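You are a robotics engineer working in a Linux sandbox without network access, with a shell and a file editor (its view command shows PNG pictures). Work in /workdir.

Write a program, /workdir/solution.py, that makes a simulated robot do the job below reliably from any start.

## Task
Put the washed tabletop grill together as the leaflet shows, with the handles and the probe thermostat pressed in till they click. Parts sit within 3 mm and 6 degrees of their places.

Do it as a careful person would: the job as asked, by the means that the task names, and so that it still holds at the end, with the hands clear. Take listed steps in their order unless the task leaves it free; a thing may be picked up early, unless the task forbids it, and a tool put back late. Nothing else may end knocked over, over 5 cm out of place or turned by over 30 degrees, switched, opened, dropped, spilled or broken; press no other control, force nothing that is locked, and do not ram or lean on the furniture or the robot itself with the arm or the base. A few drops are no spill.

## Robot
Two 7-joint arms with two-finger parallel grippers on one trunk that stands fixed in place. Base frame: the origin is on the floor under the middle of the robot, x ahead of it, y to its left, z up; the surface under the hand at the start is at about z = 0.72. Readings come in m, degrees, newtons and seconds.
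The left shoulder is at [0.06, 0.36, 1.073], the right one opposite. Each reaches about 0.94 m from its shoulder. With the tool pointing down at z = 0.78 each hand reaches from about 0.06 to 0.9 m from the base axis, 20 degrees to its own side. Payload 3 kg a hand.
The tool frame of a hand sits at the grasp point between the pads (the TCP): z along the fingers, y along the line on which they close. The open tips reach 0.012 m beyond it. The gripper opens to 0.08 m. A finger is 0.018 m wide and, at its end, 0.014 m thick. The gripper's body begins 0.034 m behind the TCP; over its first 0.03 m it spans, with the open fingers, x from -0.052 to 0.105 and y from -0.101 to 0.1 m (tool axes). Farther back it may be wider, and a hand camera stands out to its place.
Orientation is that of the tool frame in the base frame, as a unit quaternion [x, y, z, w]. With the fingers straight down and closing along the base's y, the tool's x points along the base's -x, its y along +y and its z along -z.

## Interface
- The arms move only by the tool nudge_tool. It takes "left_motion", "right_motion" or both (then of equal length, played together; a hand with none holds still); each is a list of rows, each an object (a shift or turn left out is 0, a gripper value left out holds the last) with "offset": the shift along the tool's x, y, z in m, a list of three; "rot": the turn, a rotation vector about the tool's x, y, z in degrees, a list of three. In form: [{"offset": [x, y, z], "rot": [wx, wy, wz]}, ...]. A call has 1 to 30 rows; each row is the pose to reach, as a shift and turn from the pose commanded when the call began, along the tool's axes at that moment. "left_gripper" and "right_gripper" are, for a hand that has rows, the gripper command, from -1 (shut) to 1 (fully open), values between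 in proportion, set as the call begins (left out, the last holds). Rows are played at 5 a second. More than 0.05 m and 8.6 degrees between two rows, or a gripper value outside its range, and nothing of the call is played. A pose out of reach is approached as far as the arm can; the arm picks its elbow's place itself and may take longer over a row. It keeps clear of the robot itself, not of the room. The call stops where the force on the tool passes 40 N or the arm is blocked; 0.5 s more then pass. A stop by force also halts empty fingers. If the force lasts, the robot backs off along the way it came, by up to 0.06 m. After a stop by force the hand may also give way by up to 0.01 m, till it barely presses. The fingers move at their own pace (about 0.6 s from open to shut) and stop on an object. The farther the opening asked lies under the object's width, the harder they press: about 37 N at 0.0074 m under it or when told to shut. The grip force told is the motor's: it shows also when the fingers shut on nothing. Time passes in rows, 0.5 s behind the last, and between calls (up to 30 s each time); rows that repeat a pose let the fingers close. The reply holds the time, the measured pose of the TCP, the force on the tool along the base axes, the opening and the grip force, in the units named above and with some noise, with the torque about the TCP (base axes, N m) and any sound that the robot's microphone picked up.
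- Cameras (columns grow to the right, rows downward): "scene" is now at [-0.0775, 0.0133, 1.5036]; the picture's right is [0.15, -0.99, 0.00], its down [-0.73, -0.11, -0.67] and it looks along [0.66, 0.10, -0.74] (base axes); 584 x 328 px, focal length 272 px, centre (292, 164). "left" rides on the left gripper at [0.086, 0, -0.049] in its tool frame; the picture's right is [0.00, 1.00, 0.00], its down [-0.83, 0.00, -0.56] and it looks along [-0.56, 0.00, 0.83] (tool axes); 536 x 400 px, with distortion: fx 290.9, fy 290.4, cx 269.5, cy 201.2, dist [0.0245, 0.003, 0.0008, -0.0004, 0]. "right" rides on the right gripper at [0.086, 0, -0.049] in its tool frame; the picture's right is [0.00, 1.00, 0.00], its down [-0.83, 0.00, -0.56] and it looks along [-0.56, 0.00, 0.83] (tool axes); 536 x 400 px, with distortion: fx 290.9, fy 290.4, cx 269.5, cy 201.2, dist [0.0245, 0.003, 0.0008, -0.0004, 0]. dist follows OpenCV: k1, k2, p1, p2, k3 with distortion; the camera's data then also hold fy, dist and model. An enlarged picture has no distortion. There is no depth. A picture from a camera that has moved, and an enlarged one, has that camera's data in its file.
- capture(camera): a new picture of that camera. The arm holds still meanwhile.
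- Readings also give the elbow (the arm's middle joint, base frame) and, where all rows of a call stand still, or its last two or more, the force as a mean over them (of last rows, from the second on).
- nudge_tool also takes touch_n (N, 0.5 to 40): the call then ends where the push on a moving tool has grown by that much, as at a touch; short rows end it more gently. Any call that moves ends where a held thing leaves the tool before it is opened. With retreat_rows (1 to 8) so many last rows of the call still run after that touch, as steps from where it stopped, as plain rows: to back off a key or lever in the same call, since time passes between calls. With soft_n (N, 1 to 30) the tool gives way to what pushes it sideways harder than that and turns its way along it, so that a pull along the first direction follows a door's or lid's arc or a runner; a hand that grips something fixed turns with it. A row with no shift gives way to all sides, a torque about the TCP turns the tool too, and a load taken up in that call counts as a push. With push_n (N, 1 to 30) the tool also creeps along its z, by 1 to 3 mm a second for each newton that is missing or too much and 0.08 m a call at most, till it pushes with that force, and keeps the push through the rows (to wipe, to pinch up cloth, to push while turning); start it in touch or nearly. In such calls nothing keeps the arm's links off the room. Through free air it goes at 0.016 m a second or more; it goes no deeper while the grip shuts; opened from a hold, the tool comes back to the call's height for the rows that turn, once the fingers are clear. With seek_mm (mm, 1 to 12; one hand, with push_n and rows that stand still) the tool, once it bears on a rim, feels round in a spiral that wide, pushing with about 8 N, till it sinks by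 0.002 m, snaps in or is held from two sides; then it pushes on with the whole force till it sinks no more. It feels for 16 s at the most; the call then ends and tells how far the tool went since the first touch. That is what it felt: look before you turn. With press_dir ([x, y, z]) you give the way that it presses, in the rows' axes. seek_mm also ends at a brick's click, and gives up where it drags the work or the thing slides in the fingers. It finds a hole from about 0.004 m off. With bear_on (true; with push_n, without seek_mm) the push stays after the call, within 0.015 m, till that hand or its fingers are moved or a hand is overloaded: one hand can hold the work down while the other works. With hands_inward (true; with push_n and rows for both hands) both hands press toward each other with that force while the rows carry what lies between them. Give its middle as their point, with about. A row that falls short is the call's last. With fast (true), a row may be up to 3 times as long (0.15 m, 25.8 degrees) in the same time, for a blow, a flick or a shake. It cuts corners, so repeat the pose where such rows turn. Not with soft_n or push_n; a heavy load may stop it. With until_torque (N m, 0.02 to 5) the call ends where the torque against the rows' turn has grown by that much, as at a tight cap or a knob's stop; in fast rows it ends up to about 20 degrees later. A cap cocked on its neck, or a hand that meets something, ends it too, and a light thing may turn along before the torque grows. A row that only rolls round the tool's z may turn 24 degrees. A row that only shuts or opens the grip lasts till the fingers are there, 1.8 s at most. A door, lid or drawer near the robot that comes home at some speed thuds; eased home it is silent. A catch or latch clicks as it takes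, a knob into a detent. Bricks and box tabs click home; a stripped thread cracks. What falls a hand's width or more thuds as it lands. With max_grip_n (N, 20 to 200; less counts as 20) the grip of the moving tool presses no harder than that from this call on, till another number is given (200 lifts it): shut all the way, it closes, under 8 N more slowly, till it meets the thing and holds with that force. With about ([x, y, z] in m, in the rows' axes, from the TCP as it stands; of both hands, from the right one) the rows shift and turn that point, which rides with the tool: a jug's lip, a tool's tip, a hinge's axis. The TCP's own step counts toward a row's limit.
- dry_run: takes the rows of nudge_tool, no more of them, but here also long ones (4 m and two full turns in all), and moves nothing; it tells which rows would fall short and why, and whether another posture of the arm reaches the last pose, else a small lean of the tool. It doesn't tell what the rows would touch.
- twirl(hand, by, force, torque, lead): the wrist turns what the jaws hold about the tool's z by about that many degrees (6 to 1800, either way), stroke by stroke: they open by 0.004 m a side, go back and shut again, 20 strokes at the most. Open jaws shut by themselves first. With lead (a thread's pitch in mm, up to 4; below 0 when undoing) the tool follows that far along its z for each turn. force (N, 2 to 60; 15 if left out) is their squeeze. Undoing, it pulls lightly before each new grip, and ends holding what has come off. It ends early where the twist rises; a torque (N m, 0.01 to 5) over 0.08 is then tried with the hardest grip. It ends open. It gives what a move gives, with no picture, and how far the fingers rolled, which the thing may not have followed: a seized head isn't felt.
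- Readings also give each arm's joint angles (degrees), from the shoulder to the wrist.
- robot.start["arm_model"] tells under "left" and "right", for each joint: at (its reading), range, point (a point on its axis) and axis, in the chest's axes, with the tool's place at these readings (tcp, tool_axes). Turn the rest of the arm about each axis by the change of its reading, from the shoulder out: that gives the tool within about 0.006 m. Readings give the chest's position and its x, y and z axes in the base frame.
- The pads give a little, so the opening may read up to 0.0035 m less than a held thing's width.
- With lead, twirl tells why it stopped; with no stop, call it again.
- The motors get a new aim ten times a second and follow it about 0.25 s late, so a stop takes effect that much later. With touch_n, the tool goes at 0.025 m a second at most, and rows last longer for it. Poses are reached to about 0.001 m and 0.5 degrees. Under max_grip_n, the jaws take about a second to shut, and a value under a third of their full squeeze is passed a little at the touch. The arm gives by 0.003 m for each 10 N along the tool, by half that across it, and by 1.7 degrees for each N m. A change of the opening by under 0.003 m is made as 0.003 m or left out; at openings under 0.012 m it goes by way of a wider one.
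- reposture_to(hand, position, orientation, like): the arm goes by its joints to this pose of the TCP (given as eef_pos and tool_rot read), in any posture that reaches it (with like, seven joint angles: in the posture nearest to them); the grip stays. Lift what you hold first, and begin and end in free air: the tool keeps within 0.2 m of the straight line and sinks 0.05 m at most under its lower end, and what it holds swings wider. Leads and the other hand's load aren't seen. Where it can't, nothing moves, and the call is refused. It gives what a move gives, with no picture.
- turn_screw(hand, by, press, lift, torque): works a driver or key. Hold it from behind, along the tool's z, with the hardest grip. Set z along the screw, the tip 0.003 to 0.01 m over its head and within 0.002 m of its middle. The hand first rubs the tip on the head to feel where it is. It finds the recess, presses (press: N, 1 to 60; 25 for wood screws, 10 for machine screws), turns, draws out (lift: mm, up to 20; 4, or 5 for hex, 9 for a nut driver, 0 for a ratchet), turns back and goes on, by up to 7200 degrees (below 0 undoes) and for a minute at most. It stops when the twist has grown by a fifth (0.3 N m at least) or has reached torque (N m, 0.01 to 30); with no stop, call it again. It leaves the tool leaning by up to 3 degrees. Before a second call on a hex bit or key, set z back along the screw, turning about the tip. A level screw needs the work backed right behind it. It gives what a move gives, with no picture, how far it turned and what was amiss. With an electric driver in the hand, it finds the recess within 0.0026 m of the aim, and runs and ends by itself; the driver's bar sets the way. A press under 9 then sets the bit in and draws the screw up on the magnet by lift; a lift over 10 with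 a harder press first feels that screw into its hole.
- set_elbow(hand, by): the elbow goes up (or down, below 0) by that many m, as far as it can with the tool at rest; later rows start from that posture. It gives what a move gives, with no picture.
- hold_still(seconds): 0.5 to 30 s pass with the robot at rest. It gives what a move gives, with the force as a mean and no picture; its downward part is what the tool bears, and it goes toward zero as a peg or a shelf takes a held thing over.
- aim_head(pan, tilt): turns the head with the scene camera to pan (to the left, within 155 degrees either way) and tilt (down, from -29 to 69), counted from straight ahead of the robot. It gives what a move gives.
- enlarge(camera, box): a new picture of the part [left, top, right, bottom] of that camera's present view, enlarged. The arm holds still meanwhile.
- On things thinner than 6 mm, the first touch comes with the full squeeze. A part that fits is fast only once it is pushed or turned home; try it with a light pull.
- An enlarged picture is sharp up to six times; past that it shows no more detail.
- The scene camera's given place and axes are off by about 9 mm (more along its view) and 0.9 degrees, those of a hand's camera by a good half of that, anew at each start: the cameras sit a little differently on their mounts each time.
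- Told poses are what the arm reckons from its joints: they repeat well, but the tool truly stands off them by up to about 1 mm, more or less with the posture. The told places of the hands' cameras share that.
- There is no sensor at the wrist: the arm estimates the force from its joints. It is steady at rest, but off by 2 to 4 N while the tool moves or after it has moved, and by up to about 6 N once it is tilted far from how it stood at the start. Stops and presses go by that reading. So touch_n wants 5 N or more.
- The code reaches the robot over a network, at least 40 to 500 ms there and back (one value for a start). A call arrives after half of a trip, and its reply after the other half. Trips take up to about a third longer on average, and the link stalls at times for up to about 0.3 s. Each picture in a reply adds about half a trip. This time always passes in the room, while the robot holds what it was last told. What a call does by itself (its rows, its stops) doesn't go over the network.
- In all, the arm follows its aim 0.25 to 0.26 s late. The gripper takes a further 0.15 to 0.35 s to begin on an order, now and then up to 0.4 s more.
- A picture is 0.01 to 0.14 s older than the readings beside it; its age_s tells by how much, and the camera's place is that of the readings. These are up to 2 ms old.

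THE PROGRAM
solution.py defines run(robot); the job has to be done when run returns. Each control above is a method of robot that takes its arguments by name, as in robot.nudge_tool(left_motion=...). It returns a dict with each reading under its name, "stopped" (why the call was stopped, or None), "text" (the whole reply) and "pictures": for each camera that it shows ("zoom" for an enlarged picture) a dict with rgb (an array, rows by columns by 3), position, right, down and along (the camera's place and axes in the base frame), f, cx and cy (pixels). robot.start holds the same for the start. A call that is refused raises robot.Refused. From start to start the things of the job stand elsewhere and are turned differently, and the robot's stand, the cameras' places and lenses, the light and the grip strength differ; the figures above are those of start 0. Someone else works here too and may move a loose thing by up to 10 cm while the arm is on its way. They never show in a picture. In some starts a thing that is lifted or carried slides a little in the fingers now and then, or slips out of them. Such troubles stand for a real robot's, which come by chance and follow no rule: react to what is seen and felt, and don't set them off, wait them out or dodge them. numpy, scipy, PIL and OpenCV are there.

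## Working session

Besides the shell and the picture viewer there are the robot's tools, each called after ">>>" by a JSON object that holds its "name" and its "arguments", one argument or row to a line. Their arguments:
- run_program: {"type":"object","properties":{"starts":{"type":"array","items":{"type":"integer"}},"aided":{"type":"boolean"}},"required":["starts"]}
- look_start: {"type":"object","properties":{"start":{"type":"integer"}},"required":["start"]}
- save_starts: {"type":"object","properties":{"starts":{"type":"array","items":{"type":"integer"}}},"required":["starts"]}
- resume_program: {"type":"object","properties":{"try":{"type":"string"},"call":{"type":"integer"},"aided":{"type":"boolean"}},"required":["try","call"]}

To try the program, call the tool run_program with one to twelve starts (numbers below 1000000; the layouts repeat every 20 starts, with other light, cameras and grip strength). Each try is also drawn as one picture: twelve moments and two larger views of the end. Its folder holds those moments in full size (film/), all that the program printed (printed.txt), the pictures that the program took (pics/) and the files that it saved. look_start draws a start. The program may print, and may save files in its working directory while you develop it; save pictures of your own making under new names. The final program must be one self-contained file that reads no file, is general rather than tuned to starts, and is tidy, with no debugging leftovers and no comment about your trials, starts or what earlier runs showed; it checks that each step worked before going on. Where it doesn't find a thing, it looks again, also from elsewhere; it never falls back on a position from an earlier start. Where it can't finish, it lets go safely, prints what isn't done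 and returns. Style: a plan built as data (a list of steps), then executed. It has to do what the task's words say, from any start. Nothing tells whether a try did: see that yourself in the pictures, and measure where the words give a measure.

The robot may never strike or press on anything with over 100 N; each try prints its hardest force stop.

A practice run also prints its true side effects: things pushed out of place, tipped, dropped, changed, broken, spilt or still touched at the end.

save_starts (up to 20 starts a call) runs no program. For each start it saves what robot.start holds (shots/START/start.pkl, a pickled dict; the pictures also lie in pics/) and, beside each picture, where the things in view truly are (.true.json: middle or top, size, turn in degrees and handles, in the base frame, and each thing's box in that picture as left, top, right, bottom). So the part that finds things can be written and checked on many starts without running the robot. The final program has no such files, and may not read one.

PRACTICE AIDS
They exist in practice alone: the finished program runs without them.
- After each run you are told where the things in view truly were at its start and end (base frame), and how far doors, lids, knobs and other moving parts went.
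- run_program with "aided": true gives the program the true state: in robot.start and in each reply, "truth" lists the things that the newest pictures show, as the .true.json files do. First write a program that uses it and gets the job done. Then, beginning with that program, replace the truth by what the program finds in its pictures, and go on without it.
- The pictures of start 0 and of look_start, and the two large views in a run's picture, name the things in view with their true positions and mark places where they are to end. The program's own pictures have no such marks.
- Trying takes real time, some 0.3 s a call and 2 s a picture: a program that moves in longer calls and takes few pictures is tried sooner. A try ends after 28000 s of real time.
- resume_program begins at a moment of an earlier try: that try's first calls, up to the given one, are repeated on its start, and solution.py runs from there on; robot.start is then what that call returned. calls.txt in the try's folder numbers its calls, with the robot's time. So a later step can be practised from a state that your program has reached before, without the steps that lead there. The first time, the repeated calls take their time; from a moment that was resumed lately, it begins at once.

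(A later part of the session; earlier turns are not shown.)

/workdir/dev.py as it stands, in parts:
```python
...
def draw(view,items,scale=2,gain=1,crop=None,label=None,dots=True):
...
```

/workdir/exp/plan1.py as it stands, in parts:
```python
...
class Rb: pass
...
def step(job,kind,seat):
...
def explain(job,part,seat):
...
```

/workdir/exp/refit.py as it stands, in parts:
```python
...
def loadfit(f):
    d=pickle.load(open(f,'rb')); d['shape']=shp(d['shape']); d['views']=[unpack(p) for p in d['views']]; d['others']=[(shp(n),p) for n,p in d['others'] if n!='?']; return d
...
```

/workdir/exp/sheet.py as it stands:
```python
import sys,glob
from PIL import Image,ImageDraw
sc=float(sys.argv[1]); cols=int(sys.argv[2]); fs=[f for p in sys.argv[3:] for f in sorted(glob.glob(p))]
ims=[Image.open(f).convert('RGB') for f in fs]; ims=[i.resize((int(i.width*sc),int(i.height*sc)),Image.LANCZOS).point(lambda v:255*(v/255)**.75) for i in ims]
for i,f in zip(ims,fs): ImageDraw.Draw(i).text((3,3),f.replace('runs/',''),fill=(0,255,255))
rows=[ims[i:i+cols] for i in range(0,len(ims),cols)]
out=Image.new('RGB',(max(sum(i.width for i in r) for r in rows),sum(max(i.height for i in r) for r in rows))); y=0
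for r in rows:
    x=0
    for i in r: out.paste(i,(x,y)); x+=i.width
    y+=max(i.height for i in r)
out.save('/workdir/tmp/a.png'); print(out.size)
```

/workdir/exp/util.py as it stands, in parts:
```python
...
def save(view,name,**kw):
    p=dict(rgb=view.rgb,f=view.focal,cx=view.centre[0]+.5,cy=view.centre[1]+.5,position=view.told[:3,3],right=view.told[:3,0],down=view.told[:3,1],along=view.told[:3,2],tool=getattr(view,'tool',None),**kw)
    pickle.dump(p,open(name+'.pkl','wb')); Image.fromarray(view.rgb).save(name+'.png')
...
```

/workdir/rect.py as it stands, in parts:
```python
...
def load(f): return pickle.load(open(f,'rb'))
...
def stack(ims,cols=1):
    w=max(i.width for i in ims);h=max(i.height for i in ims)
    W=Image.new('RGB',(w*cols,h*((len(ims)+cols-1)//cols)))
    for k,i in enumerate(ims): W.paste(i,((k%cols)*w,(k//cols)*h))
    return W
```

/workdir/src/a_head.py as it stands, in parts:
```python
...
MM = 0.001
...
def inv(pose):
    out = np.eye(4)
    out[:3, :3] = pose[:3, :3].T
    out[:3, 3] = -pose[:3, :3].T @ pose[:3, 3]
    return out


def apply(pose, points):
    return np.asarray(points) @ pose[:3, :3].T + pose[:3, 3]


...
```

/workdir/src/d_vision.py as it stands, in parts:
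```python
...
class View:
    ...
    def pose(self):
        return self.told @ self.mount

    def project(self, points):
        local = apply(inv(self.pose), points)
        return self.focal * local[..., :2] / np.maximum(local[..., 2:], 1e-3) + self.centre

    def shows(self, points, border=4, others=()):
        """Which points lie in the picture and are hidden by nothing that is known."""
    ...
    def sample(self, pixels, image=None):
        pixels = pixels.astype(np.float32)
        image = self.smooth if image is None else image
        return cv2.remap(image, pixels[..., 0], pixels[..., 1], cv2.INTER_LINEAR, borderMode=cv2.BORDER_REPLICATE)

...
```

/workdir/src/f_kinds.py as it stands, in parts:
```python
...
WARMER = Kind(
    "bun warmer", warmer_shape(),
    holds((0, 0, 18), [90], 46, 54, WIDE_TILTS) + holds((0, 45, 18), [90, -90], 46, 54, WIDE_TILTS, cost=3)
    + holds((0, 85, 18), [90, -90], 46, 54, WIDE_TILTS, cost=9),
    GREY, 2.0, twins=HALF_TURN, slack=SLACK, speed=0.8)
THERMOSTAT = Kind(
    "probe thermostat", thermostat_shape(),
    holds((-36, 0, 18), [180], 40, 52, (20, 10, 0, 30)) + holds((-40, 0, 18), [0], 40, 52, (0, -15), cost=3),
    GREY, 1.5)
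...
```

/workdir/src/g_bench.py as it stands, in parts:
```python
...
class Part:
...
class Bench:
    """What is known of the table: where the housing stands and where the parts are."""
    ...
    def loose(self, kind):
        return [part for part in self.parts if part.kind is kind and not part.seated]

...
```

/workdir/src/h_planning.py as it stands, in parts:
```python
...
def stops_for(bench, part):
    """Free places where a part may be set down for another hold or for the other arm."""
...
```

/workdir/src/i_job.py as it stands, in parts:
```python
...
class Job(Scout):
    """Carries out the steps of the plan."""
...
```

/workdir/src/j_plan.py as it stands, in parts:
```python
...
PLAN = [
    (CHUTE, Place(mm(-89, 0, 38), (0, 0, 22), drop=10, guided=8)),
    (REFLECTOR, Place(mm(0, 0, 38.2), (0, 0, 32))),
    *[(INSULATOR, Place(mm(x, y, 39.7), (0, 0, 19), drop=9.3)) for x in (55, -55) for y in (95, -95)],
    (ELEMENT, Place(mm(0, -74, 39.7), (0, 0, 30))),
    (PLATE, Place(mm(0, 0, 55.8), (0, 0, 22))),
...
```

```bash
cd /workdir && cat >> exp/plan1.py <<'E'
def from_state(f):
    st=pickle.load(open(f,'rb')); n=int(f.split('start')[1].split('/')[0]); rb=Rb(); rb.start=pickle.load(open(f'shots/{n%20}/start.pkl','rb')); job=Job(rb)
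    K={k.name:k for k,_ in PLAN}; B=job.bench=Bench(st['table']); B.housing=st['housing']
    B.parts=[Part(K[n],p,None if i is None else PLAN[i][1],s) for n,p,s,i in st['parts']]; B.holders=[(K[n].shape,p) for n,p in st['holders']]
    job.find=lambda k:None
    return job
E
cat > tmp/b2.py <<'E'
from exp.plan1 import *
for n in(5,17):
    job=from_state(f'runs/012_start{n}/state13.pkl'); p=job.bench.loose(WARMER)[0]; explain(job,p,PLAN[13][1]); print(len(stops_for(job.bench,p)),step(job,*PLAN[13]))
job=from_state('runs/012_start7/state14.pkl'); p=job.bench.loose(THERMOSTAT)[0]; p.pose=pickle.load(open('runs/012_start7/f187_examine_thermostat.pkl','rb'))['found']
explain(job,p,PLAN[14][1]); print(len(stops_for(job.bench,p)),step(job,*PLAN[14]))
E
OMP_NUM_THREADS=1 ./py tmp/b2.py; python3 exp/sheet.py .8 1 runs/012_start7/f187_examine_thermostat.jpg
```

```text
== bun warmer [ -45.16 -503.84    3.4 ] -72.05386699666688
   pick r  0:1,20 1:0,20 2:1,20 3:0,20 4:1,20 5:0,20 6:0,20 7:1,17 8:0,20 9:0,10 10:2,20 11:0,17 12:1,20 13:0,10 14:1,20 15:0,20 16:0,20 17:0,20 18:0,20 19:0,20 20:2,20 21:0,20 22:1,20 23:0,20 24:1,20
   pick l  0:inf,20 1:inf,20 2:inf,18 3:inf,20 4:inf,15 5:inf,20 6:inf,20 7:inf,20 8:inf,20 9:inf,16 10:inf,20 11:inf,20 12:inf,20 13:inf,16 14:inf,20 15:inf,20 16:inf,20 17:inf,20 18:inf,20 19:inf,20 20:inf,20 21:inf,20 22:inf,20 23:inf,20 24:inf,20
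   place r  0:0,-2f/guard 1:0,-2f/guard 2:0,-2f/guard 3:0,-2f/guard 4:0,-2f/guard 5:0,-2f/guard 6:0,-2f/guard 7:0,-2f/guard 8:0,-2f/guard 9:0,-2f/guard 10:0,-2f/guard 11:0,-2f/guard 12:0,-2f/guard 13:0,-2f/guard 14:0,-2f/guard 15:0,-2f/guard 16:0,-2f/guard 17:0,-2f/guard 18:0,-2f/guard 19:0,-2f/guard 20:0,-2f/guard 21:0,-2f/guard 22:0,-2f/guard 23:0,-2f/guard 24:0,-2f/guard
   place l  0:0,-2f/guard 1:0,-2f/guard 2:0,-2f/guard 3:0,-2f/guard 4:0,-2f/guard 5:0,-2f/guard 6:0,-2f/guard 7:0,-2f/guard 8:0,-2f/guard 9:0,-2f/guard 10:0,-2f/guard 11:0,-2f/guard 12:0,-2f/guard 13:0,-2f/guard 14:0,-2f/guard 15:0,-2f/guard 16:0,-2f/guard 17:0,-2f/guard 18:0,-2f/guard 19:0,-2f/guard 20:0,-2f/guard 21:0,-2f/guard 22:0,-2f/guard 23:0,-2f/guard 24:0,-2f/guard
13 FAIL
== bun warmer [ -52.13 -511.89   -0.5 ] 69.54466118669302
   pick r  0:1,20 1:0,20 2:0,20 3:0,5 4:0,5 5:0,20 6:0,14 7:0,20 8:0,-25p/surr 9:0,20 10:0,20 11:0,20 12:0,14 13:0,20 14:0,-25p/surr 15:0,20 16:0,-16p/surr 17:1,18 18:0,-39p/surr 19:0,11 20:0,20 21:1,18 22:0,-16p/surr 23:0,11 24:0,-39p/surr
   pick l  0:1,20 1:0,20 2:0,20 3:0,13 4:0,13 5:0,20 6:0,18 7:1,20 8:0,12 9:0,20 10:0,20 11:1,20 12:0,18 13:0,20 14:0,12 15:0,16 16:0,13 17:0,18 18:0,10 19:2,20 20:0,16 21:0,18 22:0,13 23:2,20 24:0,10
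   place r  0:0,0f/guard 1:4,0f/guard 2:0,0f/guard 3:1,0f/guard 4:0,0f/guard 5:2,0f/guard 6:inf,0f/guard 7:0,0f/guard 8:0,-0f/guard 9:0,0f/guard 10:0,-0f/guard 11:0,-0f/guard 12:0,-0f/guard 13:3,0f/guard 14:0,-0f/guard 15:inf,0f/guard 16:inf,0f/guard 17:1,0f/guard 18:0,-0f/guard 19:0,0f/guard 20:0,-0f/guard 21:0,-0f/guard 22:0,-0f/guard 23:1,-0f/guard 24:0,-0f/guard
   place l  0:0,0f/guard 1:0,0f/guard 2:0,0f/guard 3:0,0f/guard 4:0,0f/guard 5:0,-0f/guard 6:0,0f/guard 7:0,-0f/guard 8:0,0f/guard 9:0,-0f/guard 10:0,0f/guard 11:0,0f/guard 12:0,0f/guard 13:0,0f/guard 14:0,0f/guard 15:0,-0f/guard 16:0,0f/guard 17:0,-0f/guard 18:0,0f/guard 19:0,-0f/guard 20:0,0f/guard 21:0,0f/guard 22:0,0f/guard 23:0,0f/guard 24:0,0f/guard
11 FAIL
== probe thermostat [ -46.36 -270.97    4.92] -2.1800931237581844
   pick r  0:inf,-3f/e cup 1:2,-2f/e cup 2:0,-2f/e cup 3:inf,-3f/e cup 4:0,-2f/e cup 5:3,-3f/e cup
   pick l  0:0,-3f/e cup 1:0,-2f/e cup 2:0,-2f/e cup 3:0,-3f/e cup 4:0,-2f/e cup 5:0,-3f/e cup
   place r  0:0,14 1:0,4 2:0,6 3:0,17 4:0,9 5:0,18
   place l  0:inf,14 1:2,4 2:0,6 3:inf,17 4:0,9 5:3,18
14 FAIL
(1286, 475)
```

View /workdir/tmp/a.png

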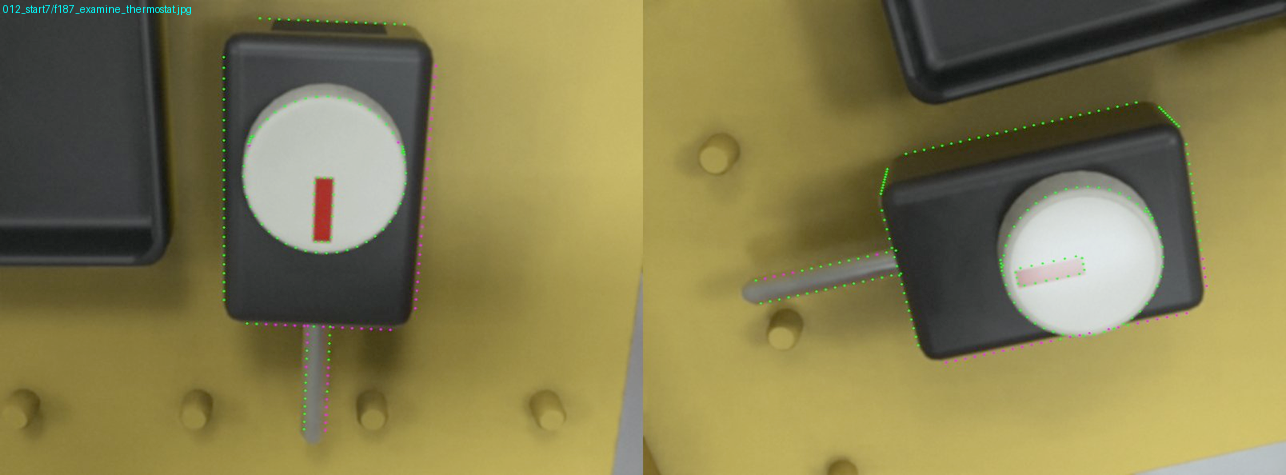

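```bash
cd /workdir && cat > tmp/b3.py <<'E'
from exp.tune import *
F=sorted(glob.glob('runs/012_start9/f*close_view_housing.pkl'))
C=[]
for f in F:
    d=loadfit(f); v=d['views'][0]
    for p in [(x,129*s,62) for s in(1,-1) for x in(-60,70)]+[(89,y,62) for y in(-115,115)]:
        q=apply(d['found'],np.array(p)*MM)
        if v.shows(q[None],40,d['others'])[0]:
            r=q-v.pose[:3,3]; a=1 if abs(p[1])==129 else 0
            if abs(r[a])/np.linalg.norm(r)<.25: C.append((np.linalg.norm(r)/v.focal,f,p,v,d['found']))
C.sort(key=lambda c:c[0]); out=Image.new('RGB',(1500,1000))
for k,(res,f,p,v,H) in enumerate(C[:12:2]):
    print(f[-30:],p,res*1000,apply(inv(H),v.pose[:3,3])*1000)
    g=np.stack([*np.meshgrid(np.linspace(-12.5,12.5,500),np.linspace(12.5,-12.5,500)),np.zeros((500,500))],-1)+p
    im=v.sample(v.project(apply(H,g*MM)),v.rgb); out.paste(Image.fromarray((255*(im/255.)**.6).astype('u1')),(k%3*500,k//3*500))
out.save('tmp/a.png')
E
OMP_NUM_THREADS=1 ./py tmp/b3.py
```

```text
t9/f057_close_view_housing.pkl (-60, 129, 62) 0.23676113359061848 [-137.88  122.36  151.84]
t9/f037_close_view_housing.pkl (89, 115, 62) 0.2550737537032732 [ 60.01 181.79 186.72]
t9/f029_close_view_housing.pkl (89, 115, 62) 0.2788203558610379 [ 59.58 183.33 171.85]
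```

View /workdir/tmp/a.png

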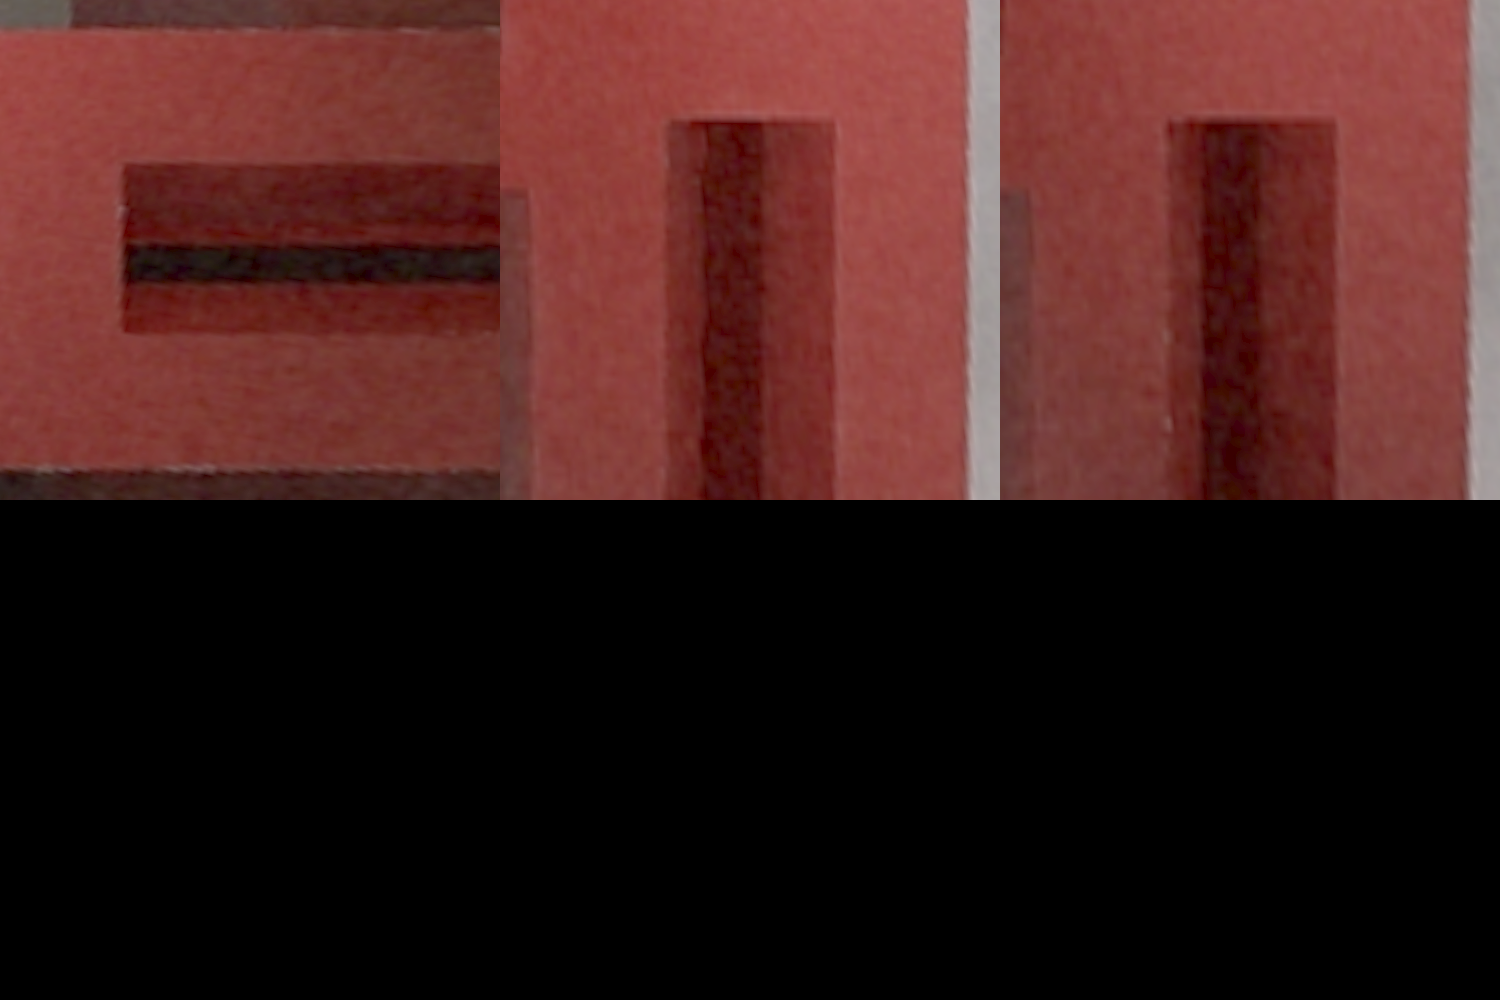

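```bash
cd /workdir && cat > tmp/b4.py <<'E'
from exp.tune import *
F=['runs/012_start8/f061_examine_insulator.pkl','runs/012_start4/f060_examine_insulator.pkl','runs/012_start2/f004_examine_insulator.pkl','runs/012_start2/f065_examine_insulator.pkl']
out=Image.new('RGB',(1600,800))
for i,f in enumerate(F):
    d=loadfit(f); m=apply(d['found'],d['shape'].middle)
    for j,v in enumerate(d['views']):
        c=v.project(m); h=25*MM*v.focal/np.linalg.norm(m-v.pose[:3,3])
        im=draw(v,[(d['shape'],d['found'])],2,1,(c[0]-h,c[1]-h,c[0]+h,c[1]+h)).resize((400,400),Image.LANCZOS); out.paste(im,(i*400,j*400))
out.save('tmp/a.png')
E
OMP_NUM_THREADS=1 ./py tmp/b4.py
```

```text
(no output)
```

View /workdir/tmp/a.png

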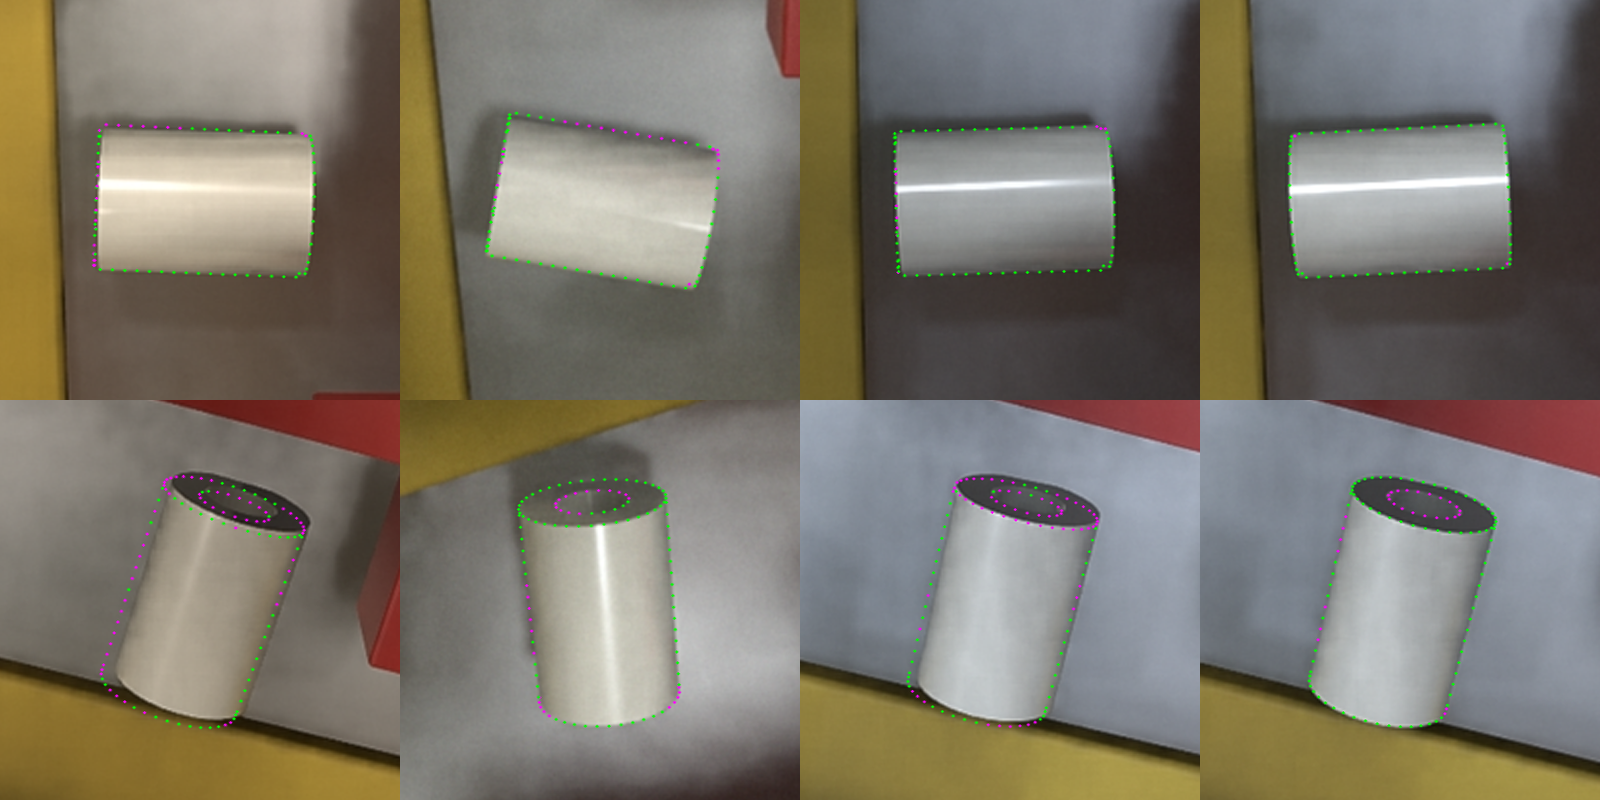

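```bash
cd /workdir && sed -n '205,209p' runs/012_start11/calls.txt | cut -c1-300; sed -n '82,86p' runs/012_start15/calls.txt | cut -c1-300; grep -A8 "#205 " runs/012_start11/log.txt | grep -c SOUND; grep -h SOUND runs/012_start*/log.txt | sed 's/.*SOUND//' | sort | uniq -c
```

```text
205 396.7 s nudge_tool
206 398.4 s nudge_tool
207 398.5 s enlarge
208 400.3 s nudge_tool
209 403.7 s nudge_tool
82 215.9 s nudge_tool
83 218.4 s nudge_tool
84 218.6 s enlarge
85 220.5 s nudge_tool
86 222.4 s nudge_tool
0
     12  ['heard: snap']
```

```bash
cd /workdir && for n in 9 16 17; do grep -B7 "TROUBLE.*not free" runs/012_start$n/log.txt | grep -v "travel" | cut -c1-210 | sed 's/  */ /g'; done; grep -B3 "TROUBLE.*not where" runs/012_start1[37]/log.txt | cut -c15-200 | sed 's/  */ /g'
```

```text
 FIT f152_take_guard 0.51/186 moved [-0. 2.8 -0.1 -1. 0. 0.1] in housing [200.1 -34.8 5.2 2.7 -2.8 -96.8]
 FIT f153_take_guard 0.58/165 moved [-0. 3.9 -0.3 -0.1 0. 0.1] in housing [201.2 -35. 5.2 3.4 -3.5 -96.7]
 #342 t661 l go<move<settle n4 err [-0.2 0.4 0.9 0. -0.2 -0.1] F [-0.2 2.2 -1.4] gap 10.5 q 
 #343 t662 l go<move<settle n3 err [-0.6 -0.4 -0.6 0. -0.2 -0.1] F [ 0.4 2. -0.3] gap 10.5 q 
 #344 t665 l go<feel<take n9 {'touch_n': 7} err [ 0.3 0.4 -1.8 -0.3 0.2 0.1] F [-1.3 1.2 3.7] gap 10.3 q [ 12 49 3 87 -4 40 -80] 
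 #345 t667 l go<feel<take n11 {'touch_n': 5} err [ 0.3 0.7 -10. -0.6 0. 0.1] F [0.2 2.3 3.7] gap 10.3 q [ 12 48 3 87 -4 39 -80] stopped in row 6 (left hand): TOUCH 
 TROUBLE Lost('the long splash guard is not free to be grasped') call 345
 RECOGNISE cooking plate v [11, 12] [array([-77.4, 360.2, 5. , -0.1, 0. , 5.1])] missing 0 scores [np.float64(0.9), np.float64(0.34), np.float64(0.33)] 8s
 TAKE cooking plate left hold 0 slack 0 at [-77.4 360.2 5. -0.1 0. 5.1] to [ 0. 0. 56.5 0. 0. 0. ]
 FIT f090_take_plate 0.68/383 moved [ 2.3 0.6 0.5 0.1 1. -0.1] in housing [-75.1 361. 5.4 -0.1 1. 5. ]
 FIT f091_take_plate 0.69/383 moved [ 2.6 0.8 0.9 0.1 0.8 -0.1] in housing [-74.9 361.2 5.9 -0.1 0.8 5. ]
 #242 t462 l go<move<settle n4 err [ 0.5 -0.4 -0.6 -0.4 -0.3 -0.2] F [-0.3 -0.1 0.2] gap 13.6 q 
 #243 t464 l go<feel<take n9 {'touch_n': 7} err [-0.1 0.1 -5.9 0.3 0.3 0.2] F [-0.7 0.2 1.8] gap 13.6 q [ -8 48 -9 92 5 53 -103] stopped in row 9 (left hand): TOUCH 
 TROUBLE Lost('the cooking plate is not free to be grasped') call 243
 TAKE carrying handle right hold 0 slack 0 at [ 45.4 -368.5 9.1 0.3 -0.5 -90.1] to [ 0. -153. 38. 0. 0. 0.]
 FIT f119_take_handle 0.93/112 moved [ 0.3 0.3 -1.8 0.1 -0.4 0.1] in housing [ 45.1 -368.3 7.3 -0.1 -0.5 90. ]
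 #306 t567 r go<move<settle n4 err [-0. 0.2 -0.5 0.3 -0.3 0.2] F [ 0. 2.4 -0.5] gap 26.4 q 
 #307 t570 r go<feel<take n9 {'touch_n': 7} err [-0.3 -0.2 -0.4 -0.1 -0.1 -0.1] F [2. 0.8 1.3] gap 26.4 q [ 10 30 10 128 -13 22 -59] 
 #308 t571 r go<feel<take n10 {'touch_n': 5} err [ 0.4 -0.1 -6.1 -0.1 -0.1 -0.1] F [-1.4 2.8 -0.4] gap 26.4 q [ 10 31 10 128 -13 22 -59] stopped in row 5 (right hand): TOUCH 
 TROUBLE Lost('the carrying handle is not free to be grasped') call 308
--
 TAKE sloped splash guard left hold 0 slack 0 at [176.5 -44.9 3.6 3.1 -3.3 -93.6] to [ 5. -129. 44. 0. 0. 0.]
 FIT f141_take_guard 0.58/204 moved [-0.5 1.4 -0.3 -0.8 0.1 -0. ] in housing [177.9 -44.5 3.4 2.6 -2.5 -93.6]
 FIT f142_take_guard 0.53/208 moved [ 2.2 3.3 -0. 0.8 -0.1 0.9] in housing [179.7 -47.3 3.8 3.6 -4. -92.7]
 #362 t664 l go<move<settle n4 err [-0.6 0.6 -0.6 -0.2 -0.3 0.1] F [ 0.5 -0.1 0.1] gap 10.6 q 
 #363 t666 l go<feel<take n9 {'touch_n': 7} err [ 0.3 0.9 -2.1 -0.3 0.1 0.1] F [-1.3 -0.1 5.3] gap 10.3 q [ 6 42 13 102 -18 34 -63] 
 #364 t668 l go<feel<take n11 {'touch_n': 5} err [ 0.3 0.8 -10.4 -0.1 -0.2 0.1] F [-0.7 -0.4 3. ] gap 10.6 q [ 6 42 13 102 -17 34 -64] stopped in row 7 (left hand): TOUCH 
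 TROUBLE Lost('the sloped splash guard is not free to be grasped') call 364
13/log.txt- #46 t129 r go<move<travel n9 g28 err [ 0.7 -0.4 0. 0. 0. -0.2] F [-1.9 -0.2 0. ] gap 28.3 q [ 12 19 4 139 -4 23 -104] 
13/log.txt- FIT f002_take_chute 0.18/210 moved [-4.2 2.3 1. -0.3 -0.5 0.7] in housing [ 5.9 -438.2 6.1 -0.2 0.2 33.6]
13/log.txt- FIT f003_take_chute 0.17/207 moved [-4.8 -2.2 -0.1 -0. -0.1 0.6] in housing [ 7.8 -442.3 5. -0. 0.6 33.5]
13/log.txt: TROUBLE Lost('the grease chute is not where it was') call 47

17/log.txt- #466 t965 l go<move<travel n3 err [ 0.1 -0.1 0.4 -0.1 0.2 0.1] F [-1.3 -0.1 0.5] gap 10.0 q 
17/log.txt- FIT f169_take_guard 0.40/129 moved [-0.1 2.6 -0.2 -0.8 0.1 2.3] in housing [205. -47.2 4.1 3.2 -3.8 -91.5]
17/log.txt- FIT f170_take_guard 0.46/115 moved [ 0.3 -4. 0.3 0.1 -0.5 -5.2] in housing [198.4 -47.1 4. 3.8 -4.9 -99. ]
17/log.txt: TROUBLE Lost('the long splash guard is not where it was') call 467
```

```bash
cd /workdir && grep -h "FIT.*take_guard" runs/012_start*/log.txt | awk '{print $3}' | tr '\n' ' '; python3 exp/sheet.py .62 3 runs/012_start9/f15[23]_take_guard.jpg runs/012_start17/f141_take_guard.jpg runs/012_start17/f169_take_guard.jpg $(ls runs/012_start7/*take_guard.jpg | head -1) $(ls runs/012_start15/*take_guard.jpg | tail -1)
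```

```text
0.88/202 0.94/211 0.58/142 0.57/140 0.96/204 0.58/204 0.53/208 0.78/212 0.78/214 0.62/214 0.56/151 0.40/129 0.46/115 0.98/150 0.96/229 0.88/172 0.76/185 0.77/185 0.97/200 0.95/200 0.95/180 0.93/207 0.98/216 0.51/186 0.58/165 0.92/157 (1494, 736)
```

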